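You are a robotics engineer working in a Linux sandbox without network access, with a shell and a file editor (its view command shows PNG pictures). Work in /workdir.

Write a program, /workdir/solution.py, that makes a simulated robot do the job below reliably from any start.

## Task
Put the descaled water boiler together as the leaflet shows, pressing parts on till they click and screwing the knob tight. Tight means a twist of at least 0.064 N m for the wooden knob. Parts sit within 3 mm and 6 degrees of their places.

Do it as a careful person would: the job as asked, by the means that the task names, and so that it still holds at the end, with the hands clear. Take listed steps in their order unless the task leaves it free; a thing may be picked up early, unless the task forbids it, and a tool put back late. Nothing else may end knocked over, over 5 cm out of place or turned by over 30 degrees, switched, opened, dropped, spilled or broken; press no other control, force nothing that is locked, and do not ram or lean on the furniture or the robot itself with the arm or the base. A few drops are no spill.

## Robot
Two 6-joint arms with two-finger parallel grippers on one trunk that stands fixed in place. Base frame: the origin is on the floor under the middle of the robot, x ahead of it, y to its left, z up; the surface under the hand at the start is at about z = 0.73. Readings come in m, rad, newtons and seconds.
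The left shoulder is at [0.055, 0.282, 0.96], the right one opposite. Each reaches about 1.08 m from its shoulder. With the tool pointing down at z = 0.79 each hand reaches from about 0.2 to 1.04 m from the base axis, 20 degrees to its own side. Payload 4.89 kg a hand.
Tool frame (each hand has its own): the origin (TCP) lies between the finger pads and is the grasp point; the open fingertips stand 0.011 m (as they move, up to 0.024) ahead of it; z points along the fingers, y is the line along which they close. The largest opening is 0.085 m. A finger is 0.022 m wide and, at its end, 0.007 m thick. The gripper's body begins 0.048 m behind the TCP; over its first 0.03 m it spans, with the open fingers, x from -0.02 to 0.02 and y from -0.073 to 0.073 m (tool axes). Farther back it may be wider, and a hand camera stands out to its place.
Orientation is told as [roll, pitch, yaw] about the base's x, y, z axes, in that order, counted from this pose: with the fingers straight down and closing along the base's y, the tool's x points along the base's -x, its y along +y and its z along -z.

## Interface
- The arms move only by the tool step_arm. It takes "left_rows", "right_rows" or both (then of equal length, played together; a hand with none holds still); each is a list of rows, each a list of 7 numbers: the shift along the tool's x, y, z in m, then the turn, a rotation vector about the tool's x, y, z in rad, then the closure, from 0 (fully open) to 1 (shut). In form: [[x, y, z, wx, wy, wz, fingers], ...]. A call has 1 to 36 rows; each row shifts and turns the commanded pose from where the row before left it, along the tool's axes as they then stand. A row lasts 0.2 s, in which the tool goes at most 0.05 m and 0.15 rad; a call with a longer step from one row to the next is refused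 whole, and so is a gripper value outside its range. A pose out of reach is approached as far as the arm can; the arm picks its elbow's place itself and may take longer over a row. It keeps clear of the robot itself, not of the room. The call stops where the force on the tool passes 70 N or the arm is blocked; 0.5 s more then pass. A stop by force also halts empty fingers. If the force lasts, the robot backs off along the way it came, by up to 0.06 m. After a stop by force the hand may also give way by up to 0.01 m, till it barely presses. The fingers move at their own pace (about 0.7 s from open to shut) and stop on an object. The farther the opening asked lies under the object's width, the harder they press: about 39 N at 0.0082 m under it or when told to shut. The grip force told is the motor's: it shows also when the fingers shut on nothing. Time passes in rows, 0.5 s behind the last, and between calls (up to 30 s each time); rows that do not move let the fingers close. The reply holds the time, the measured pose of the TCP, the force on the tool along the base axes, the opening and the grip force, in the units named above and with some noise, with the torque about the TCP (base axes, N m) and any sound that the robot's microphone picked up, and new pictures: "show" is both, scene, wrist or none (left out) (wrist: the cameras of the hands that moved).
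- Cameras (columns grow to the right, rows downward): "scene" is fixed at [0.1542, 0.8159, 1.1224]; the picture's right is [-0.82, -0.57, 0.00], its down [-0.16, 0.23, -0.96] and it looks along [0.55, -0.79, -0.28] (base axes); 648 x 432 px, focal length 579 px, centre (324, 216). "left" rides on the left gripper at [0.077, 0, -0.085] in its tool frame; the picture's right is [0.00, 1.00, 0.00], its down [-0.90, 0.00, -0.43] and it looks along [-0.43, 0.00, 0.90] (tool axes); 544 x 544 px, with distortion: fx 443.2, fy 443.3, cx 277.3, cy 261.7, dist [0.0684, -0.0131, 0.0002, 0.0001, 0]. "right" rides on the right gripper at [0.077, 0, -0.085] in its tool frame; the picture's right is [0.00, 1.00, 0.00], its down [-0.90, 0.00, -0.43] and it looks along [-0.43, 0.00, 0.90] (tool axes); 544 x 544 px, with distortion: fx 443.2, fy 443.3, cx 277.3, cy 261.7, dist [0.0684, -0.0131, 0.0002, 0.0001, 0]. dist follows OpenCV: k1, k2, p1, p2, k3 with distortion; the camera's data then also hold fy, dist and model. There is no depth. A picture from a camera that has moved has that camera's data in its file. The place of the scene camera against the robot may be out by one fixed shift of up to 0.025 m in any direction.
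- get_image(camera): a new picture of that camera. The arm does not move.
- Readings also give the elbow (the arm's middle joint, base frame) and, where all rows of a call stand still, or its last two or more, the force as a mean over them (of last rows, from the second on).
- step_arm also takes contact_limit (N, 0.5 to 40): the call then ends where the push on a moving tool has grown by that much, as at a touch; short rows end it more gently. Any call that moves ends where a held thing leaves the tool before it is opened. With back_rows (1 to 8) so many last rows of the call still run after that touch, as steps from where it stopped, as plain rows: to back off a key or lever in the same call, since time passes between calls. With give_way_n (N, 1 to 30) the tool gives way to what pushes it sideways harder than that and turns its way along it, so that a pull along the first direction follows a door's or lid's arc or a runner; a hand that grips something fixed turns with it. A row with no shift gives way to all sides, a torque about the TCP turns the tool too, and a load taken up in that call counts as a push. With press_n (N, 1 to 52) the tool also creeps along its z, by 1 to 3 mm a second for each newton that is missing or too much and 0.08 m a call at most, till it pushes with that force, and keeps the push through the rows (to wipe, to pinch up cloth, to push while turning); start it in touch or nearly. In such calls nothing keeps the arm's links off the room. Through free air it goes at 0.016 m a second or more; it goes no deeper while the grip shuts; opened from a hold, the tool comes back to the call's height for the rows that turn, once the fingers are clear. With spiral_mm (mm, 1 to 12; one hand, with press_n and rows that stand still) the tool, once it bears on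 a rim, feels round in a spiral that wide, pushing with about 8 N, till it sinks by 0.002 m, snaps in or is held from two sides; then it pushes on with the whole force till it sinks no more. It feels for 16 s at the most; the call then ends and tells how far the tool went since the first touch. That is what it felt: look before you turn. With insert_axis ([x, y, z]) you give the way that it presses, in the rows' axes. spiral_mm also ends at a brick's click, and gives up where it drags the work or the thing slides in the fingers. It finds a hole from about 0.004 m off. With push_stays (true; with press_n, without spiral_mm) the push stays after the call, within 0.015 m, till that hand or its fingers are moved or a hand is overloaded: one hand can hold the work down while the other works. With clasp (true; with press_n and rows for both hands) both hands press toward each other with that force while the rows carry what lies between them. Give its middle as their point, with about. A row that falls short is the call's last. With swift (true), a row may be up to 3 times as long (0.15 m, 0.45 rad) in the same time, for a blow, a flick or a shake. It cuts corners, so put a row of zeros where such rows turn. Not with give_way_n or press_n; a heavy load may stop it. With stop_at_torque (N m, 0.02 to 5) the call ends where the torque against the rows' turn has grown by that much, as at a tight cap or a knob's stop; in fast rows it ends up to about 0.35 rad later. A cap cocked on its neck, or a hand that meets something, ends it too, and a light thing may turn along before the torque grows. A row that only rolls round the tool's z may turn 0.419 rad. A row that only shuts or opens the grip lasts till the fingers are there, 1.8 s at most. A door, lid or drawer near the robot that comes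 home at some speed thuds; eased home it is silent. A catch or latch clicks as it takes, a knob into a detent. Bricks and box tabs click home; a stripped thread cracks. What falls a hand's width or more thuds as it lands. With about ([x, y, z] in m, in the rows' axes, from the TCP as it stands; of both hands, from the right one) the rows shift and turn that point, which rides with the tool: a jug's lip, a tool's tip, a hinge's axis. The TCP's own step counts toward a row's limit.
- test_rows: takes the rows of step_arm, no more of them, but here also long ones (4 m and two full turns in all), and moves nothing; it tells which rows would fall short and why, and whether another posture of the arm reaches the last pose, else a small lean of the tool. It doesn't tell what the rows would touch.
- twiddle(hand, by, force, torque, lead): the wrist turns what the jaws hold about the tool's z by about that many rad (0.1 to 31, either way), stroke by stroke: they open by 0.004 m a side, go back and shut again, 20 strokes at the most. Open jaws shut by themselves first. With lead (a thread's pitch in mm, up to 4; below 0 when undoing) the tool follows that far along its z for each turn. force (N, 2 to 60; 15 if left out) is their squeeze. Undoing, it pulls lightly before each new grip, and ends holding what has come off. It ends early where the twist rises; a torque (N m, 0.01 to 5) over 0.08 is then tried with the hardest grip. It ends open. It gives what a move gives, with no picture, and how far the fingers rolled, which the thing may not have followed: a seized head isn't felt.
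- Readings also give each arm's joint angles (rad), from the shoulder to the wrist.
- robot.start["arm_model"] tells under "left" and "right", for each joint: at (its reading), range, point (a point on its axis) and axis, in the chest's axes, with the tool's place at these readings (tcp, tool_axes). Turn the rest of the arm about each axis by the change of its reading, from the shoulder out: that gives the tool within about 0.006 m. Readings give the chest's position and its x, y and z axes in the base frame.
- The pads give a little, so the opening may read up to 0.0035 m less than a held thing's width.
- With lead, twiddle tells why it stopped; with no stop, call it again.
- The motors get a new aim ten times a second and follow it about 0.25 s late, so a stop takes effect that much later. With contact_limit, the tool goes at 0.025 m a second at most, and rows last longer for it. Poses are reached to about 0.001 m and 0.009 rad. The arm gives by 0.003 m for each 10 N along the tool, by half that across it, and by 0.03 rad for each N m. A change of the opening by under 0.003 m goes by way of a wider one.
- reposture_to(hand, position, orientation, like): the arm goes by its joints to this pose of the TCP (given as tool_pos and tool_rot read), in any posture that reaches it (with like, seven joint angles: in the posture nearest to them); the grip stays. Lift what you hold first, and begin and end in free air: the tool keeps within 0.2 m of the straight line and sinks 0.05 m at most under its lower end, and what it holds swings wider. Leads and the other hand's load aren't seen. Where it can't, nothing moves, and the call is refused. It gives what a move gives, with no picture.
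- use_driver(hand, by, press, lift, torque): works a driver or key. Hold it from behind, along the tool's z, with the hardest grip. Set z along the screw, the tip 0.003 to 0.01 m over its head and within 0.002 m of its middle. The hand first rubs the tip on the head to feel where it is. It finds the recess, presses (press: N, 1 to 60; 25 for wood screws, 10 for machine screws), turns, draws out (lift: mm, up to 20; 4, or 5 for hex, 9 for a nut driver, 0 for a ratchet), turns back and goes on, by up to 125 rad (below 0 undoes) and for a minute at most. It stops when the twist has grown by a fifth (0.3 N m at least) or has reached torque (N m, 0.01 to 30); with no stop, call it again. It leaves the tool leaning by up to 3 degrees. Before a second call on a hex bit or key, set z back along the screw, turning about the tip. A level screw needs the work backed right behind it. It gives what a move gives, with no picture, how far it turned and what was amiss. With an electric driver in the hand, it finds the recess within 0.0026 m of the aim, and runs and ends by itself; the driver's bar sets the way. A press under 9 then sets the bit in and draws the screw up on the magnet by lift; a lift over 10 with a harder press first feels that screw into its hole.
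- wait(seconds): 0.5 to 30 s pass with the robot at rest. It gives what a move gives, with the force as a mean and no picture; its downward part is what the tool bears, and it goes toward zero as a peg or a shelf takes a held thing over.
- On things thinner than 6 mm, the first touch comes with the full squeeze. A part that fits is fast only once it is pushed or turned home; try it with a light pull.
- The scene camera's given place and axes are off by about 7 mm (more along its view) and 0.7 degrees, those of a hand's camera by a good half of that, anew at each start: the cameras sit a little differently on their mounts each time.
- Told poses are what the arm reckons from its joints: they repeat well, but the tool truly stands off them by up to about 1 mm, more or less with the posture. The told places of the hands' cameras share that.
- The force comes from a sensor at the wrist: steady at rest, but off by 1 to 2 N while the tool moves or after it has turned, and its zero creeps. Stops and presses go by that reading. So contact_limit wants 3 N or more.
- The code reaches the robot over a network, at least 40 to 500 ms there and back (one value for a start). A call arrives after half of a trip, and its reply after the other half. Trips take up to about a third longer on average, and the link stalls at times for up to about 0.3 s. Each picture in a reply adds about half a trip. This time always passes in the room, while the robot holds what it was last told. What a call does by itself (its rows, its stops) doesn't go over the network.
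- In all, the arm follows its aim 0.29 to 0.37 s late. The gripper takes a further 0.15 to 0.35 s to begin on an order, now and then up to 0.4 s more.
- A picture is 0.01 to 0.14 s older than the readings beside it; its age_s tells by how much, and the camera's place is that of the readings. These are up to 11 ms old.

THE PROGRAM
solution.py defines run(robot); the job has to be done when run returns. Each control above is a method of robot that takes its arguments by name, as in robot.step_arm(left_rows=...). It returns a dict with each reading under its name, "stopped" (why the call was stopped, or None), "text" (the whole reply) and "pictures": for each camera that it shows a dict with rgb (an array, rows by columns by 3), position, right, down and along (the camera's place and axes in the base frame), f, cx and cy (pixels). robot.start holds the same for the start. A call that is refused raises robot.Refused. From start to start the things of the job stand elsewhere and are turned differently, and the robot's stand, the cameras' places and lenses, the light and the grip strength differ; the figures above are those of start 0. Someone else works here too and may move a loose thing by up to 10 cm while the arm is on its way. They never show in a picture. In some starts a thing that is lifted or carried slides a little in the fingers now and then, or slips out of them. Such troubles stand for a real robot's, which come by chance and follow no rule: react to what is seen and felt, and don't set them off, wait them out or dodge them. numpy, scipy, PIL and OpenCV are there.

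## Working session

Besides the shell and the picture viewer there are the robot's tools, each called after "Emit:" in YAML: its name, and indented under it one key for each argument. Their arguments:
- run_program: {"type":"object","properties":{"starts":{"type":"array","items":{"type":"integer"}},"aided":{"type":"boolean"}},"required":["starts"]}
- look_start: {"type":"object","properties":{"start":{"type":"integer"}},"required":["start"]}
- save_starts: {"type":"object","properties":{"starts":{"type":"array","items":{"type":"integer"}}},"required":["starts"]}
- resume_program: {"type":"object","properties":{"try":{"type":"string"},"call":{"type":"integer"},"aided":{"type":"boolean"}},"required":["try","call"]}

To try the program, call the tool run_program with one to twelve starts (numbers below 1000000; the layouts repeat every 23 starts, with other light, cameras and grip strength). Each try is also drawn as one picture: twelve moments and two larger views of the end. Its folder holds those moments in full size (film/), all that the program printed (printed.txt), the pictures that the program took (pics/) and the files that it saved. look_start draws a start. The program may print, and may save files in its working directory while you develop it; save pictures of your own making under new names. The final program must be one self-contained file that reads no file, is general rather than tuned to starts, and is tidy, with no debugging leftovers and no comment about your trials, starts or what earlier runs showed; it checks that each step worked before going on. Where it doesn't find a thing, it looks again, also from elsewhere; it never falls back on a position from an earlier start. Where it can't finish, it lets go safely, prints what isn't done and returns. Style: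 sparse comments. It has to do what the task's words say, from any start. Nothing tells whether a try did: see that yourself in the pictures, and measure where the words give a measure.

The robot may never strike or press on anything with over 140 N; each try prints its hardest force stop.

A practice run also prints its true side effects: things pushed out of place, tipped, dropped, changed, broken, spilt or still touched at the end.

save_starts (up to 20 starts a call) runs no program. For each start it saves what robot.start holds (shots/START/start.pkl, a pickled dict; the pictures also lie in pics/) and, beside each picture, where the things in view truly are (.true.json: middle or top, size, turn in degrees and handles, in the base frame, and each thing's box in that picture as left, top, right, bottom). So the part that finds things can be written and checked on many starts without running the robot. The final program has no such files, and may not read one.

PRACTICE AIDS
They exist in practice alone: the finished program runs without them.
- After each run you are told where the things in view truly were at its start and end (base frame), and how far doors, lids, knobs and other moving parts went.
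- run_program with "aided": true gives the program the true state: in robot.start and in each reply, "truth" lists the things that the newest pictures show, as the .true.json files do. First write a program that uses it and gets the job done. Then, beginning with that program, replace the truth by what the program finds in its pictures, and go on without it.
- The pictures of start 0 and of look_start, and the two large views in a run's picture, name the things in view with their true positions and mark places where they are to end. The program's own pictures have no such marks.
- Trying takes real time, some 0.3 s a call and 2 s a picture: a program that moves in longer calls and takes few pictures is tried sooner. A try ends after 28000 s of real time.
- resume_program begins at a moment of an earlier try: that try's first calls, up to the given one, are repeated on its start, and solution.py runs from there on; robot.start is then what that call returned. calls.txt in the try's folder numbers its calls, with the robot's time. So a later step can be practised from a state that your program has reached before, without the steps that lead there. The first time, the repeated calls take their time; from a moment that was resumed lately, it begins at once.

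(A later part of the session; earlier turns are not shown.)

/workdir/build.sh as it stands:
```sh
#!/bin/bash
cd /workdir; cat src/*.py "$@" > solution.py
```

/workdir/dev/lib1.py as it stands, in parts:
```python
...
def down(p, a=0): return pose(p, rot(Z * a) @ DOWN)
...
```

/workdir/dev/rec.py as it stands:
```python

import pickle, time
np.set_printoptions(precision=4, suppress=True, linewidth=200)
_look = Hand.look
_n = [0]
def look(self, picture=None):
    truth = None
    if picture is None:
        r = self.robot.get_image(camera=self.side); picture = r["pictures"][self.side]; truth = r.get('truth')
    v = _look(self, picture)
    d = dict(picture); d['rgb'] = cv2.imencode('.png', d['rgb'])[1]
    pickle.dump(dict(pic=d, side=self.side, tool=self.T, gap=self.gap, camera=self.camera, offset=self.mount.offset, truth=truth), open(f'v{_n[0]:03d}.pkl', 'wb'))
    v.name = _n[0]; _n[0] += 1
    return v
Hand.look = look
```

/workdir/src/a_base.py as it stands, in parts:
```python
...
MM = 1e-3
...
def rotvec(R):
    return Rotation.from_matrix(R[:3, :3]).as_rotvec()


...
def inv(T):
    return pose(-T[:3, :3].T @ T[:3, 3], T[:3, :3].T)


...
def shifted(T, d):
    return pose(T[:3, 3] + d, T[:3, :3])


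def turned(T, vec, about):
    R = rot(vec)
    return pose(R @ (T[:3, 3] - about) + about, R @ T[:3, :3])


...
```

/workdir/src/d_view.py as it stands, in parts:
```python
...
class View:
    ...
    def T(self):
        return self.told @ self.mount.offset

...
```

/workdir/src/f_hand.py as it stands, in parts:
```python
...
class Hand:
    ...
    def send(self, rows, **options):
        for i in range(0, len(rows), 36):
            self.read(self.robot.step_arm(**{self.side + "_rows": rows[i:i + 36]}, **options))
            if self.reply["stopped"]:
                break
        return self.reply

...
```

```bash
cd /workdir; grep -v -E "^(right_|chest|stops so|fingers rolled|strokes)" runs/009_start1/printed.txt | sed -E "s/'stops so far': '[^']*'//; s/\[0\.[0-9 .-]+\] F/F/; s/'size': \[[^]]*\], //" | cut -c1-190 | head -190
```

```text
===== scale filter
body [0.6551 0.0338 0.7302] -93.91480811695105 0.7118616952213861
scale filter support 0.7942266463165922 [0.0007 0.0016 0.0006] cost 1.020930660592148 [-0.0051  0.      0.0698] [ 0.5    0.    -0.866]
hover 0.7192231767772195
down F [0.  0.2 0.4] M [-0.04 -0.02  0.02] gap 0.0232 {'stopped': "stopped in row 1 (left hand): the force on the tool changed by as much as was asked; the commanded pose now lies on the row
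shut F [-0.9  0.1  6. ] M [-0.08  0.02 -0.02] gap 0.0 {}
up F [-0.6  0.5 -0.2] M [-0.09 -0.06  0.05] gap 0.0 {'stopped': 'stopped in row 4 (left hand): the held thing left the tool; the commanded pose is now the measured one', , 'stopped in row 4 
inhand [ 0.4443 -0.129   1.6025] [ 0.0139 -2.8255  0.096 ] 0.14626890534821832
body now [-0.0997 -0.2445  0.    ] [0.0037 0.0025 0.3253] 0.6067399743065318
free over 50.9 side [0.8 0.5] F [ 1.5 -2.5  3.6] M [ 0.49  0.12 -0.55] gap 0.0 {}
touch over 18.8 side [0.1 0.1] F [-0.5 -1.1  0.1] M [ 0.03 -0.04  0.03] gap 0.0 {'stopped': "stopped in row 25 (left hand): the force on the tool changed by as much as was asked; the command
 F [-1.9 -1.4  2.4] M [ 0.   -0.06 -0.05] gap 0.046 {}
{'name': 'scale filter', 'centre': [0.614, 0.212, 0.742], 'yaw': 101.0, 'tilt': 69, 'foot_top_z': [0.72, 0.764]}
touch over -10.8 F [-0.1 -0.5  0.2] M [0.06 0.   0.  ] gap 0.0 {}
push over -12.9 F [-0.1 -0.1  0.2] M [ 0.02 -0.01  0.  ] gap 0.0 {}
push over -13.8 F [ 0.4 -0.3  0.2] M [ 0.02  0.05 -0.01] gap 0.0 {}
push over -15.8 F [ 0.  -0.2  0. ] M [ 0.03 -0.01  0.01] gap 0.0 {}
push over -17.0 F [ 0.  -0.5  0. ] M [ 0.09  0.   -0.01] gap 0.0 {}
push over -18.6 F [-0.2 -0.2  0.1] M [0.03 0.   0.01] gap 0.0 {}
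push over -19.7 F [ 0.1 -0.6  0.1] M [0.08 0.02 0.  ] gap 0.0 {}
push over -21.7 F [ 0.1 -0.1 -0.2] M [0.01 0.03 0.  ] gap 0.0 {}
push over -22.5 F [ 0.4 -0.2  0.2] M [0.04 0.06 0.  ] gap 0.0 {}
push over -24.7 F [-0.2  0.  -0.2] M [ 0.01 -0.04  0.  ] gap 0.0 {}
push over -25.6 F [-0.1 -0.1 -0.1] M [ 0.01 -0.02  0.01] gap 0.0 {}
push over -27.6 F [-0.3 -0.4 -0.2] M [ 0.06 -0.04 -0.01] gap 0.0 {}
push over -28.7 F [-0.3  0.  -0.5] M [ 0.   -0.05  0.  ] gap 0.0 {}
{'name': 'scale filter', 'centre': [0.614, 0.212, 0.742], 'yaw': 101.0, 'tilt': 69, 'foot_top_z': [0.72, 0.764]}
===== steam tube
body [0.6509 0.0403 0.7298] -101.32939115013015 0.6761620275617313
steam tube support 0.8186904261099214 [0.0003 0.0008 0.0009] cost 0.09827160190960132 [0.    0.    0.109] [ 0.  0. -1.]
hover 0.8074558515845403
down F [-0.3  0.3 -0.2] M [-0.03 -0.04 -0.02] gap 0.0223 {}
shut F [-0.1  0.  -0.1] M [ 0.01 -0.03 -0.02] gap 0.0131 {}
up F [ 0.1 -0.3 -0.7] M [0.06 0.01 0.  ] gap 0.0131 {}
inhand [0.3163 0.0238 0.953 ] [ 0.4525  0.6781 -0.006 ] 0.5786638862255802
body now [-0.153   0.085   0.0032] [ 0.0044 -0.0007  0.1518] 0.6743879047589142
free over 21.9 side [1.5 3.4] F [ 0.   0.3 -0.6] M [-0.03  0.    0.05] gap 0.0131 {}
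touch over 1.2 side [0.8 3.1] F [-0.4 -0.5 -0.1] M [-0.11  0.01  0.02] gap 0.0129 {'stopped': "stopped in row 18 (left hand): the force on the tool changed by as much as was asked; the comma
push over 1.2 side [0.8 3. ] F [-1.9 -1.6  2.7] M [-0.1   0.02  0.02] gap 0.0129 {}
push over 1.2 side [0.9 3. ] F [-3.  -1.4  6.5] M [-0.13  0.04  0.01] gap 0.0129 {}
push over 1.2 side [0.9 3. ] F [-3.7 -1.1  8.7] M [-0.14  0.03  0.01] gap 0.0129 {}
push over 1.2 side [0.9 3. ] F [-4.6 -0.6 12.7] M [-0.13  0.07 -0.01] gap 0.0129 {}
push over 1.2 side [1. 3.] F [-5.  -0.3 14.6] M [-0.13  0.08  0.  ] gap 0.0129 {}
push over 1.2 side [1.1 3. ] F [-5.8  0.1 19.2] M [-0.11  0.11 -0.01] gap 0.0129 {}
push over 1.2 side [1.1 3. ] F [-6.2  0.4 21.2] M [-0.12  0.14  0.01] gap 0.0129 {}
push over 1.1 side [1.  3.1] F [-4.7 -0.6 24.7] M [-0.13  0.12  0.  ] gap 0.0129 {}
push over 0.7 side [1.3 3. ] F [-6.6  0.2 26.2] M [-0.1   0.09 -0.01] gap 0.0129 {}
{'name': 'steam tube', 'centre': [0.646, 0.011, 0.805], 'yaw': -49.0, 'tilt': 2, 'foot_top_z': [0.753, 0.857]}
eased F [-2.9 -2.1  6.3] M [-0.13 -0.1   0.  ] gap 0.0129 {}
===== handle
body [0.6542 0.0358 0.7299] -105.52237694320652 0.6714820233397358
handle support 0.5578967974545769 [ 0.0008 -0.0006 -0.0009] cost 2.044456992085678 [ 0.1282 -0.0137  0.0943] [-0.0212  0.7071 -0.7068]
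hover 0.46183917464319635
down [ 0.6056 -0.2169  0.7635] F [-0.8 -0.2  0.4] M [ 0.01 -0.12  0.  ] gap 0.0281 {}
shut [ 0.6063 -0.2181  0.7628] F [-0.6  0.1  3.1] M [ 0.03 -0.05  0.02] gap 0.0196 {}
up [ 0.6059 -0.2193  0.8224] F [-0.6  0.2 -0.9] M [-0.01 -0.04  0.01] gap 0.0196 {}
inhand [ 0.3849  0.0359 -1.437 ] [-0.0451 -0.7017 -0.1154] 0.2891372194926485
body now [0.6356 0.5761 0.    ] [-0.      0.     -0.5132] 0.21261062166722633
free over 63.7 side [ 1.9 -2.8] [ 0.6092 -0.087   0.8865] F [-5.9  1.   5.6] M [ 0.03 -0.55  0.03] gap 0.0271 {}
touch over 65.1 side [ 1.8 -2. ] [ 0.6091 -0.0862  0.8879] F [-1.   1.4  4.5] M [0.28 0.03 0.11] gap 0.0265 {'stopped': "stopped in row 3 (right hand): the force on the tool changed by as mu
push over 65.4 side [ 1.8 -3. ] [ 0.6091 -0.0872  0.8882] F [-1.2  0.6  8.5] M [ 0.4  -0.06  0.1 ] gap 0.0265 {}
push over 65.4 side [ 2.  -2.6] [ 0.6093 -0.0868  0.8882] F [-2.2  0.3 10.3] M [ 0.47 -0.13  0.15] gap 0.0265 {}
push over 65.1 side [ 1.8 -3. ] [ 0.6091 -0.0872  0.8879] F [-1.7  0.1 12. ] M [ 0.51 -0.1   0.11] gap 0.0265 {}
push over 64.9 side [ 1.9 -2.6] [ 0.6092 -0.0868  0.8877] F [-2.8 -1.2 16.2] M [ 0.66 -0.16  0.18] gap 0.0265 {}
push over 64.6 side [ 1.8 -3.4] [ 0.6091 -0.0876  0.8874] F [-2.4 -1.8 18.4] M [ 0.73 -0.21  0.17] gap 0.0265 {}
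push over 64.5 side [ 1.8 -3.2] [ 0.6091 -0.0874  0.8873] F [-2.7 -2.1 20.7] M [ 0.71 -0.24  0.12] gap 0.0265 {}
push over 64.3 side [ 1.7 -3.2] [ 0.609  -0.0874  0.8871] F [-3.1 -3.1 22.9] M [ 0.79 -0.28  0.17] gap 0.0265 {}
push over 63.5 side [ 1.6 -3.4] [ 0.6089 -0.0876  0.8863] F [-4.1 -4.4 26.2] M [ 0.8  -0.4   0.14] gap 0.0265 {}
push over 62.6 side [ 1.6 -4.1] [ 0.6089 -0.0883  0.8854] F [-4.  -5.2 28.1] M [ 0.78 -0.38  0.07] gap 0.0269 {}
push over 62.3 side [ 1.7 -4.2] [ 0.609  -0.0884  0.8851] F [-4.5 -6.3 29.4] M [ 0.77 -0.35  0.12] gap 0.0269 {}
push over 61.5 side [ 1.8 -4.9] [ 0.6091 -0.0891  0.8843] F [-5.3 -7.2 31.7] M [ 0.74 -0.36  0.06] gap 0.0271 {}
{'name': 'water boiler handle', 'centre': [0.626, -0.07, 0.895], 'yaw': -105.0, 'tilt': 6, 'foot_top_z': [0.827, 0.962]}
eased [ 0.6096 -0.0877  0.8856] F [-1.4 -2.2 13.6] M [ 0.33 -0.28  0.02] gap 0.0271 {}
===== switch cover
body [0.6527 0.0352 0.7294] -104.25431088372613 0.3835000478291005
switch cover support 0.6191541539290756 [-0.0005 -0.0049 -0.0005] cost 0.2626953386620153 [0.     0.     0.0324] [ 0.  0. -1.]
hover 0.5443643974390808
switch cover support 0.6222127768085995 [ 0.0006  0.0003 -0.0003] cost 0.2756990380481329 [0.     0.     0.0324] [ 0.  0. -1.]
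hover 0.5102687045586067
down [ 0.4747 -0.3853  0.7999] F [-0.1 -0.1  0.2] M [ 0.02 -0.01  0.01] gap 0.0347 {}
shut [ 0.4742 -0.3868  0.783 ] F [-0.2 -0.3  0.3] M [ 0.02 -0.02  0.  ] gap 0.0 {}
up [ 0.474  -0.3867  0.8428] F [-0.4 -0.3 -0.3] M [ 0.04 -0.07  0.  ] gap 0.0 {}
inhand [ 0.6574 -0.0158  0.3946] [-0.0049 -0.3932  0.0064] 0.11128910552649272
body now [ 0.8182 -0.2832 -0.0001] [ 0.0002 -0.0001 -0.8997] 0.14678186663018378
free over 13.5 side [0.3 0.1] [ 0.6278 -0.0666  0.9068] F [-3.2 -4.9  8.9] M [ 0.94 -0.44  0.14] gap 0.0 {}
touch over 8.5 side [ 0.3 -0.3] [ 0.6278 -0.067   0.9018] F [-0.3 -1.4  2.4] M [0.18 0.   0.02] gap 0.0 {'stopped': "stopped in row 7 (right hand): the force on the tool changed by as much a
push over 8.9 side [ 0.6 -0.5] [ 0.6281 -0.0672  0.9022] F [-0.8 -3.1  6.2] M [ 0.6  -0.06  0.03] gap 0.0 {}
push over 8.4 side [-0.  -0.2] [ 0.6275 -0.0669  0.9017] F [-1.5 -3.7  8.1] M [ 0.73 -0.14  0.04] gap 0.0 {}
push over 7.9 side [ 0.5 -0.4] [ 0.628  -0.0671  0.9012] F [-1.5 -4.4 10.1] M [ 0.88 -0.14  0.07] gap 0.0 {}
push over 7.3 side [ 0.3 -1.7] [ 0.6278 -0.0684  0.9006] F [-1.6 -4.9 12.2] M [ 1.   -0.14  0.07] gap 0.0 {}
push over 6.5 side [-0.1 -1.5] [ 0.6274 -0.0682  0.8998] F [-1.7 -5.7 14.6] M [ 1.2  -0.15  0.07] gap 0.0 {}
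push over 6.1 side [ 0.3 -1.7] [ 0.6278 -0.0684  0.8994] F [-2.  -5.9 15.5] M [ 1.25 -0.17  0.07] gap 0.0 {}
push over 5.6 side [ 0.8 -1.7] [ 0.6283 -0.0684  0.8989] F [-2.6 -6.8 17.6] M [ 1.43 -0.25  0.09] gap 0.0 {}
push over 4.8 side [ 1.2 -1.7] [ 0.6287 -0.0684  0.8981] F [-2.5 -8.  20. ] M [ 1.67 -0.22  0.11] gap 0.0 {}
push over 4.6 side [ 0.7 -1.2] [ 0.6282 -0.0679  0.8979] F [-2.6 -8.1 20.6] M [ 1.72 -0.23  0.12] gap 0.0 {}
push over 3.8 side [ 1.5 -1.3] [ 0.629  -0.068   0.8971] F [-2.6 -9.3 23.3] M [ 1.96 -0.22  0.13] gap 0.0 {}
push over 3.2 side [ 1.1 -1.7] [ 0.6286 -0.0684  0.8965] F [-2.5 -9.4 23.9] M [ 1.98 -0.2   0.13] gap 0.0 {}
push over -10.1 side [-0.  -0.9] [ 0.6275 -0.0676  0.8832] F [-0.2 -0.6  0.7] M [ 0.05 -0.03 -0.01] gap 0.0 {}
{'name': 'switch cover', 'centre': [0.476, -0.381, 0.747], 'yaw': 76.0, 'tilt': 0, 'foot_top_z': [0.738, 0.757]}
eased [ 0.6274 -0.0678  0.8926] F [-0.4 -0.4 -0.8] M [-0.02 -0.06 -0.01] gap 0.0 {}
===== lamp lens
body [0.6489 0.0472 0.7299] -94.53709919604238 0.12314712953816179
lamp lens support 0.7511903733113418 [ 0.0007  0.0002 -0.0013] cost 0.09098476484625459 [0.     0.     0.0322] [ 0.  0. -1.]
hover 0.6971080502663758
down [ 0.691  -0.2204  0.7694] F [ 0.2  0.1 -0.2] M [-0.01  0.02  0.01] gap 0.0228 {}
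shut [ 0.6916 -0.2203  0.7689] F [ 0.  -0.2 -0.3] M [ 0.02 -0.02  0.02] gap 0.014 {}
up [ 0.6916 -0.2204  0.8285] F [ 0.1 -0.2 -0.8] M [0.03 0.01 0.  ] gap 0.014 {}
inhand [-1.2787  0.0453  1.065 ] [ 0.0003 -0.1493 -0.0009] 0.6166724959212266
body now [-0.0082 -0.2339  0.0001] [-0.      0.0005  0.3649] 0.10077892644413951
free over 14.3 side [ 1.8 -3.8] [ 0.6459 -0.0304  0.9094] F [2.7 0.6 0.2] M [-0.18  0.55 -0.04] gap 0.014 {}
touch over 12.5 side [ 1.3 -4. ] [ 0.6454 -0.0306  0.9076] F [-0.4 -0.8 -0.3] M [ 0.07 -0.03  0.02] gap 0.014 {'stopped': "stopped in row 4 (right hand): the force on the tool changed by as 
push over 11.8 side [ 2.  -4.2] [ 0.6461 -0.0308  0.9069] F [-0.9 -0.9  1.9] M [ 0.16 -0.07  0.05] gap 0.014 {}
push over 10.1 side [ 1.8 -4.5] [ 0.6459 -0.0311  0.9052] F [-1.3 -0.5  1.2] M [ 0.1  -0.1   0.07] gap 0.014 {}
push over 9.2 side [ 1.8 -4.4] [ 0.6459 -0.031   0.9043] F [-1.4 -1.1  2. ] M [ 0.2  -0.12  0.06] gap 0.014 {}
push over 7.8 side [ 1.4 -4.5] [ 0.6455 -0.0311  0.9029] F [-1.1 -0.8  1.7] M [ 0.16 -0.09  0.05] gap 0.014 {}
push over 5.4 side [ 1.8 -3.8] [ 0.6459 -0.0304  0.9005] F [-1.  -0.7  0.3] M [ 0.1  -0.11  0.04] gap 0.014 {}
push over 3.5 side [ 1.9 -4.1] [ 0.646  -0.0307  0.8986] F [-0.9 -1.1  0.4] M [ 0.14 -0.1   0.03] gap 0.014 {}
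push over 2.6 side [ 1.6 -4.3] [ 0.6457 -0.0309  0.8977] F [-1.  -0.8  0.6] M [ 0.09 -0.11  0.03] gap 0.014 {}
push over 0.9 side [ 1.7 -4.1] [ 0.6458 -0.0307  0.896 ] F [-0.8 -0.4  0.6] M [ 0.07 -0.09  0.04] gap 0.014 {}
push over -0.9 side [ 1.7 -4.4] [ 0.6458 -0.031   0.8942] F [-0.5 -0.8  0.2] M [ 0.09 -0.05  0.04] gap 0.014 {}
push over -2.0 side [ 2.1 -3.9] [ 0.6462 -0.0305  0.8931] F [-0.3 -0.7  0.4] M [ 0.08 -0.02  0.04] gap 0.014 {}
push over -4.1 side [ 1.8 -4. ] [ 0.6459 -0.0306  0.891 ] F [-0.5 -0.8  0.7] M [ 0.08 -0.04  0.05] gap 0.014 {}
push over -4.8 side [ 2. -4.] [ 0.6461 -0.0306  0.8903] F [-0.6 -0.4  0.9] M [ 0.04 -0.06  0.05] gap 0.014 {}
{'name': 'lamp lens', 'centre': [0.646, -0.03, 0.87], 'yaw': 134.0, 'tilt': 3, 'foot_top_z': [0.859, 0.88]}
eased [ 0.6455 -0.0307  0.8993] F [-0.4 -0.1 -0.7] M [-0.05 -0.06  0.01] gap 0.014 {}
===== lid
body [0.655  0.0213 0.7302] -107.34627868789009 0.6336112350591815
lid support 0.7875694822637422 [0.0004 0.0012 0.0002] cost 0.4613906924730348 [0.     0.     0.0433] [ 0.  0. -1.]
hover 0.7458847290719239
down F [ 0.1 -0.4  0.2] M [ 0.06 -0.01  0.  ] gap 0.0373 {}
shut F [ 0.1 -0.3  0.1] M [ 0.04  0.   -0.01] gap 0.0271 {}
up F [ 0.   0.1 -0.8] M [-0.02 -0.01  0.  ] gap 0.0271 {}
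inhand [-0.2492  0.0817  0.0817] [-0.0823 -0.3877 -0.0015] 0.697074094282766
body now [0.0684 0.2299 0.0002] [ 0.0035 -0.0018  0.062 ] 0.5139343109142891
free over 12.4 side [0.3 0.5] F [-0.4  0.4 -2.3] M [-0.05 -0.03  0.25] gap 0.0271 {}
touch over 1.4 side [-0.3 -0.2] F [-0.3 -0.1  0.3] M [-0.01 -0.07  0.  ] gap 0.0271 {'stopped': "stopped in row 10 (left hand): the force on the tool changed by as much as was asked; the com
push over 1.3 side [-0.2 -0.1] F [-0.1  0.3  2.4] M [ 0.   -0.11  0.01] gap 0.0271 {}
push over 1.1 side [-0.1 -0.1] F [-0.7  0.5  6.2] M [ 0.03 -0.11  0.01] gap 0.0271 {}
push over 1.1 side [ 0.1 -0.2] F [-1.   0.6  8.4] M [ 0.06 -0.09  0.  ] gap 0.0271 {}
push over 1.0 side [ 0.1 -0.2] F [ 0.4  0.  10.3] M [ 0.06 -0.05  0.  ] gap 0.0271 {}
push over 0.8 side [ 0.2 -0.5] F [-1.9  1.5 14.1] M [ 0.02 -0.02  0.01] gap 0.0271 {}
push over -0.2 side [-0.1 -0.3] F [-1.9  1.2 14.5] M [ 0.07 -0.02  0.01] gap 0.0271 {'heard': 'snap', }
push over -0.2 side [-0.  -0.3] F [-4.   2.1 18.6] M [0.1  0.   0.02] gap 0.0271 {}
push over -0.2 side [-0.  -0.3] F [-4.6  2.4 20.5] M [0.11 0.01 0.01] gap 0.0271 {}
push over -0.2 side [ 0.1 -0.3] F [-5.1  2.9 24.7] M [0.12 0.07 0.01] gap 0.0271 {}
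push over -0.2 side [ 0.1 -0.4] F [-5.8  3.4 26.8] M [0.08 0.05 0.02] gap 0.0271 {}
{'name': 'water boiler lid', 'centre': [0.654, 0.02, 0.882], 'yaw': 49.0, 'tilt': 0, 'foot_top_z': [0.863, 0.9]}
eased F [-2.2  1.1  8.6] M [ 0.04 -0.14  0.  ] gap 0.0271 {}
===== knob
body [0.6544 0.0195 0.7293] -106.5622953094307 0.24010183555561765
knob support 0.7727132969229995 [0.0009 0.0006 0.0001] cost 0.10357951475299908 [0.     0.     0.0329] [ 0.  0. -1.]
hover 0.7210018243016393
down F [ 0.4 -0.4  0.1] M [0.05 0.05 0.  ] gap 0.0384 {}
shut F [-0.1 -0.3  0.2] M [ 0.02 -0.01  0.  ] gap 0.0292 {}
up F [-0.1  0.  -0.2] M [ 0.02 -0.03 -0.02] gap 0.0292 {}
inhand [-0.0811 -0.0845  1.6576] [ 0.0146 -0.7116  0.0001] 0.6582700967877568
body now [-0.2617  1.3027  0.0001] [ 0.0018  0.0019 -0.2682] 0.28389456725939693
free over 13.6 side [0.6 0.2] F [-0.1  0.5 -1.5] M [-0.05 -0.02  0.17] gap 0.0292 {}
touch over 9.4 side [ 0.5 -0.1] F [-0.3 -0.1  1. ] M [ 0.04 -0.07  0.02] gap 0.0292 {'stopped': "stopped in row 6 (left hand): the force on the tool changed by as much as was asked; the comm
twiddle over 9.5 side [ 2.6 -2.1] F [ 0.4 -1.3  2.9] M [ 0.17  0.02 -0.47] gap 0.0439 {, 'fingers rolled': 20.001, 'strokes': 7}
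38, -0.5504, 1.0802]
{'name': 'wooden knob', 'centre': [0.656, 0.017, 0.907], 'yaw': -160.0, 'tilt': 0, 'foot_top_z': [0.895, 0.918]}
twiddle over 6.8 side [ 2.3 -2.2] F [ 0.8 -1.4  3.9] M [ 0.16  0.06 -0.53] gap 0.0421 {, 'fingers rolled': 17.104, 'strokes': 6}
38, -0.5504, 1.0802]
{'name': 'wooden knob', 'centre': [0.656, 0.016, 0.904], 'yaw': -60.0, 'tilt': 0, 'foot_top_z': [0.892, 0.915]}
twiddle over 6.2 side [ 2.6 -1.9] F [ 0.9 -1.2  3.5] M [ 0.12  0.08 -0.48] gap 0.0421 {'stopped': 'the twist at the wrist rose to the torque asked for', , 'fingers rolled': 5.288, 'strokes':
ight_wrist_force: [-3.2, -1.9, 1.7]
stopped: the twist at the wrist rose to the torque asked for
{'name': 'wooden knob', 'centre': [0.656, 0.016, 0.903], 'yaw': -57.0, 'tilt': 0, 'foot_top_z': [0.891, 0.914]}
```

View /workdir/runs/009_start1/film.png

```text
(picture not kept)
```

```bash
cd /workdir && ls runs/009_start1 | grep -v pkl; sed -n 100,135p runs/009_start1/calls.txt | cut -c1-220; grep -m3 "the force on the tool changed" runs/009_start1/printed.txt | cut -c80-600; grep STOP runs/009_start1/printed.txt | head -3
```

```text
calls.txt
film
film.png
pics
printed.txt
solution.py
100 132.4 s step_arm
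101 132.5 s get_image
102 132.7 s get_image
103 132.9 s get_image
104 135.6 s step_arm
105 136.8 s step_arm
106 137.9 s step_arm
107 139.2 s step_arm
108 139.3 s get_image
109 143.2 s step_arm
110 144.4 s step_arm
111 145.6 s step_arm
112 146.8 s step_arm
113 146.9 s get_image
114 147.2 s get_image
115 147.4 s get_image
116 147.5 s get_image
117 149.6 s step_arm
118 153.6 s step_arm
119 154.8 s step_arm
120 156.0 s step_arm
121 157.2 s step_arm
122 157.3 s get_image
123 161.4 s step_arm
124 162.6 s step_arm
125 163.8 s step_arm
126 165.0 s step_arm
127 165.2 s get_image
128 170.0 s step_arm
129 171.2 s step_arm
130 172.4 s step_arm
131 173.6 s step_arm
132 173.7 s get_image
133 173.9 s get_image
134 174.1 s get_image
135 174.2 s get_image
stopped': "stopped in row 1 (left hand): the force on the tool changed by as much as was asked; the commanded pose now lies on the row's line, as far along as the tool got", 'stopped in row 1 (left hand)': "the force on the tool changed by as much as was asked; the commanded pose now lies on the row's line, as far along as the tool got"}
03 -0.04  0.03] gap 0.0 {'stopped': "stopped in row 25 (left hand): the force on the tool changed by as much as was asked; the commanded pose now lies on the row's line, as far along as the tool got", 'stops so far': '2, the hardest at 83 N', 'stopped in row 25 (left hand)': "the force on the tool changed by as much as was asked; the commanded pose now lies on the row's line, as far along as the tool got"}
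1  0.01  0.02] gap 0.0129 {'stopped': "stopped in row 18 (left hand): the force on the tool changed by as much as was asked; the commanded pose now lies on the row's line, as far along as the tool got", 'heard': 'snap', 'stops so far': '2, the hardest at 83 N', 'stopped in row 18 (left hand)': "the force on the tool changed by as much as was asked; the commanded pose now lies on the row's line, as far along as the tool got"}
```

```bash
cd /workdir && cat > dev/e7.py <<'E'
def run(robot):
    h = Hand(robot, 'left'); out = open('log.txt', 'w')
    C = [h.T.copy()]
    def cmd(T, tag, n=1, **kw):
        M = h.T; h.T = C[0]; t0 = h.reply['time_s']
        rows = h.rows([T], step=kw.pop('step', 0.048), still=kw.pop('still', 0)); h.send(rows, **kw); C[0] = T
        print(tag, 'err', ((h.T - T)[:3, 3] / MM).round(1), (1000 * rotvec(h.T @ inv(T))).round(0), 'dt', round(h.reply['time_s'] - t0, 1), h.force, file=out, flush=True)
    P = down([0.64, 0.15, 0.98])
    cmd(P, 'go'); cmd(P, 'still'); cmd(P, 'still')
    for i in (1, 2, 3, 4, 3, 2, 1, 0): cmd(shifted(P, X * i * 0.0004), f'x{i}')
    for i in (1, 2, 3, 4, 3, 2, 1, 0): cmd(shifted(P, Y * i * 0.0004), f'y{i}')
    for i in (1, 2, 3, 2, 1, 0): cmd(turned(P, Y * i * 0.003, P[:3, 3]), f'ry{i}')
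    for d in (X, -X, Y, -Y, Z, -Z):
        cmd(shifted(P, d * 0.03), 'out'); cmd(P, f'back from {d}')
    for kw in (dict(step=0.002), dict(step=0.002, contact_limit=4), dict(contact_limit=4), dict(step=0.005, still=3)):
        cmd(shifted(P, Z * 0.03), 'up')
        for k in (0.02, 0.01, 0): cmd(shifted(P, Z * k), f'down {kw}', **dict(kw))
    for a in (1.5, -1.5, 0): cmd(down(P[:3, 3], a), f'roll {a}'); cmd(C[0], 'still')
E
./build.sh dev/rec.py dev/lib1.py dev/e7.py
```

```text
(no output)
```

Emit:
run_program:
  starts: [1]
  aided: true

```text
start 1: the program ran to its end; ended at 80 s after 59 calls; force stops 0; side effects: none; picture: runs/010_start1/film.png
truly, at the start (base frame, m): water boiler body middle [0.654, 0.031, 0.8], turned -94.0 degrees; scale filter middle [0.6, 0.22, 0.742], turned 104.0 degrees; steam tube middle [0.533, 0.206, 0.789], turned -89.0 degrees; water boiler handle middle [0.587, -0.19, 0.75], turned -89.0 degrees; switch cover middle [0.477, -0.376, 0.747], turned 77.0 degrees; lamp lens middle [0.692, -0.214, 0.748], turned -58.0 degrees; water boiler lid middle [0.701, 0.371, 0.756], turned -99.0 degrees; wooden knob middle [0.569, 0.352, 0.749], turned 146.0 degrees; boiler lid board middle [0.602, 0.297, 0.744], turned -89.0 degrees; boiler handle board middle [0.604, -0.242, 0.738], turned -89.0 degrees; cup middle [0.864, -0.117, 0.767], turned -86.0 degrees; saucer middle [0.863, -0.1, 0.741], turned -90.0 degrees
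truly, at the end (base frame, m): water boiler body middle [0.654, 0.031, 0.8], turned -94.0 degrees; scale filter middle [0.6, 0.22, 0.742], turned 104.0 degrees; steam tube middle [0.533, 0.206, 0.789], turned -89.0 degrees; water boiler handle middle [0.587, -0.19, 0.75], turned -89.0 degrees; switch cover middle [0.477, -0.376, 0.747], turned 77.0 degrees; lamp lens middle [0.692, -0.214, 0.748], turned -58.0 degrees; water boiler lid middle [0.701, 0.371, 0.756], turned -99.0 degrees; wooden knob middle [0.569, 0.352, 0.749], turned 146.0 degrees; boiler lid board middle [0.602, 0.297, 0.744], turned -89.0 degrees; boiler handle board middle [0.604, -0.242, 0.738], turned -89.0 degrees; silver sachet middle [0.897, 0.02, 0.739]; cup middle [0.864, -0.117, 0.767], turned -86.0 degrees; water boiler leaflet middle [1.015, 0.197, 0.864], turned -81.0 degrees; saucer middle [0.863, -0.1, 0.741], turned -90.0 degrees
```

```bash
cd /workdir && cat runs/010*/log.txt
```

```text
go err [ 0.3  0.2 -0.4] [-0. -2. -1.] dt 2.7 [ 0.3 -0.1  0.2]
still err [ 0.3  0.2 -0.4] [-0. -2. -1.] dt 1.0 [ 0.3 -0.2  0.2]
still err [ 0.3  0.2 -0.4] [-0. -2. -1.] dt 1.0 [0.3 0.1 0.1]
x1 err [-0.1  0.2 -0.4] [-0. -2. -1.] dt 1.0 [ 0.3 -0.1  0.2]
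x2 err [-0.3  0.7  0.1] [-0. -2. -1.] dt 2.0 [ 0.1 -0.1  0.2]
x3 err [0.1 0.4 0.3] [-0. -2. -1.] dt 1.0 [0.2 0.  0.2]
x4 err [-0.2  0.4  0.3] [-0. -2. -1.] dt 1.0 [0.3 0.  0.4]
x3 err [0.2 0.4 0.3] [-0. -2. -1.] dt 1.0 [ 0.  -0.1  0.3]
x2 err [0.6 0.4 0.3] [-0. -2. -1.] dt 1.0 [0.2 0.  0.2]
x1 err [-0.5 -0.3  0.3] [-0. -2. -1.] dt 1.0 [0.  0.6 0.3]
x0 err [-0.1 -0.3  0.3] [-0. -2. -1.] dt 1.0 [-0.1  0.3  0.2]
y1 err [-0.1 -0.7  0.3] [-0. -2. -1.] dt 1.0 [-0.3  0.3  0.2]
y2 err [-0.5  0.5  0.5] [-0. -2. -1.] dt 1.0 [-0.3  0.   0.1]
y3 err [-0.6  0.   0.4] [-0. -2. -1.] dt 1.0 [-0.2 -0.1  0.1]
y4 err [-0.6 -0.4  0.4] [-0. -2. -1.] dt 1.0 [ 0.  -0.2  0.1]
y3 err [-0.6  0.   0.4] [-0. -2. -1.] dt 1.0 [0.  0.1 0.1]
y2 err [-0.6  0.4  0.4] [-0. -2. -1.] dt 1.0 [-0.1  0.2 -0.1]
y1 err [-0.6  0.8  0.4] [-0. -2. -1.] dt 1.0 [-0.4 -0.2 -0.1]
y0 err [-0.1 -0.1  0.4] [ 2. -2. -1.] dt 1.0 [ 0.1 -0.3  0. ]
ry1 err [0.  0.  0.5] [-0. -5. -1.] dt 1.0 [ 0.2 -0.1 -0.2]
ry2 err [0.2 0.  0.4] [-2.  1. -2.] dt 1.0 [ 0.1 -0.2 -0.1]
ry3 err [0.1 0.  0.6] [-2. -4. -2.] dt 1.0 [ 0.3 -0.1  0. ]
ry2 err [0.1 0.  0.5] [-2. -1. -2.] dt 1.0 [0.2 0.  0.2]
ry1 err [0.1 0.  0.5] [-2.  2. -2.] dt 1.0 [0.5 0.  0.2]
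ry0 err [0.1 0.  0.5] [-2.  5. -2.] dt 1.0 [ 0.2 -0.1  0. ]
out err [-0.7  0.  -0.2] [-2.  7. -2.] dt 1.0 [ 0.5  0.2 -0.1]
back from [1. 0. 0.] err [-0.2  0.2 -0.3] [-2.  4. -2.] dt 1.0 [-0.1 -0.1  0.1]
out err [ 0.   0.6 -0.2] [-2.  2. -2.] dt 1.0 [0.5 0.  0.1]
back from [-1. -0. -0.] err [-0.4  0.3 -0.4] [-2.  5. -2.] dt 1.0 [ 0.2  0.1 -0.2]
out err [ 0.1  0.2 -0.2] [-4.  2. -2.] dt 1.0 [-0.2 -0.2  0.4]
back from [0. 1. 0.] err [-0.7  0.2 -0.4] [ 0.  4. -2.] dt 1.1 [0.3 0.3 0.1]
out err [-0.8  0.1  0. ] [ 0.  4. -2.] dt 1.0 [0.6 0.5 0.2]
back from [-0. -1. -0.] err [-0.2 -0.3 -0.2] [-4.  4. -2.] dt 1.0 [ 0.3  0.1 -0.4]
out err [-0.6  0.1 -0.1] [-2.  2. -2.] dt 1.0 [-0.4 -0.1 -0.1]
back from [0. 0. 1.] err [-0.5  0.1  0.1] [-2.  4. -2.] dt 1.0 [0.2 0.  0.5]
out err [-0.5 -0.2 -0.1] [-2.  4. -2.] dt 1.0 [-0.1  0.4  0.5]
back from [-0. -0. -1.] err [-0.3  0.  -0.5] [-2.  2. -2.] dt 1.0 [-0.1  0.3 -0.1]
up err [-0.1 -0.1 -0.2] [-2.  2. -2.] dt 1.0 [-0.2 -0.2 -0.2]
down {'step': 0.002} err [-0.6 -0.1 -0.5] [-2.  4. -2.] dt 2.0 [0.2 0.  0.3]
down {'step': 0.002} err [-0.4 -0.2 -0.7] [-2.  4. -2.] dt 2.0 [ 0.1 -0.2  0.5]
down {'step': 0.002} err [-0.4 -0.1 -0.4] [-2.  4. -2.] dt 2.0 [-0.2  0.1  0.5]
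up err [-0.4  0.1 -1.1] [-2.  2. -2.] dt 1.0 [-0.1  0.2  0. ]
down {'step': 0.002, 'contact_limit': 4} err [-0.3  0.4 -0.7] [-2.  4. -2.] dt 2.0 [ 0.1 -0.3  0.2]
down {'step': 0.002, 'contact_limit': 4} err [-0.2  0.1 -1.1] [-2.  4. -2.] dt 2.0 [-0.2  0.1  0. ]
down {'step': 0.002, 'contact_limit': 4} err [-0.3  0.2 -1.1] [-2.  4. -2.] dt 2.0 [ 0.6  0.  -0.1]
up err [-0.4  0.3 -1. ] [-2.  2. -2.] dt 1.0 [ 0.2 -0.5 -0.5]
down {'contact_limit': 4} err [-0.3  0.2 -1.3] [-2.  4. -2.] dt 1.2 [0.1 0.  0.7]
down {'contact_limit': 4} err [-0.5  0.2 -1.3] [-2.  4. -2.] dt 1.2 [0.1 0.2 0.1]
down {'contact_limit': 4} err [-0.3  0.2 -1.2] [-2.  4. -2.] dt 1.2 [-0.1 -0.2  0.2]
up err [-0.4  0.1 -1.6] [-2.  2. -2.] dt 1.0 [-0.4  0.  -0.7]
down {'step': 0.005, 'still': 3} err [-0.7  0.  -1.1] [-2.  4. -2.] dt 2.0 [ 0.2 -0.1  0.2]
down {'step': 0.005, 'still': 3} err [-0.7  0.  -1.1] [-2.  4. -2.] dt 2.0 [ 0.1 -0.3  0. ]
down {'step': 0.005, 'still': 3} err [-0.3 -0.1 -1.4] [-2.  4. -2.] dt 2.0 [-0.2  0.1  0.2]
roll 1.5 err [-0.3 -0.2 -1.3] [-3. -3. -4.] dt 3.0 [-0.4  0.7 -1.5]
still err [-0.3 -0.2 -1.3] [-3. -3. -6.] dt 1.0 [-0.5  0.9 -1.4]
roll -1.5 err [-0.2  0.1 -1.2] [-0.  4. -3.] dt 5.0 [ 0.3 -0.3  1.1]
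still err [-0.2  0.1 -1.2] [-0.  4. -3.] dt 1.1 [ 0.3 -0.4  1.2]
roll 0 err [-0.2  0.  -1.2] [-1. -2. -2.] dt 3.0 [-0.1  0.   0.1]
still err [-0.2  0.1 -1.2] [-1. -2. -4.] dt 1.0 [-0.2 -0.2  0. ]
```

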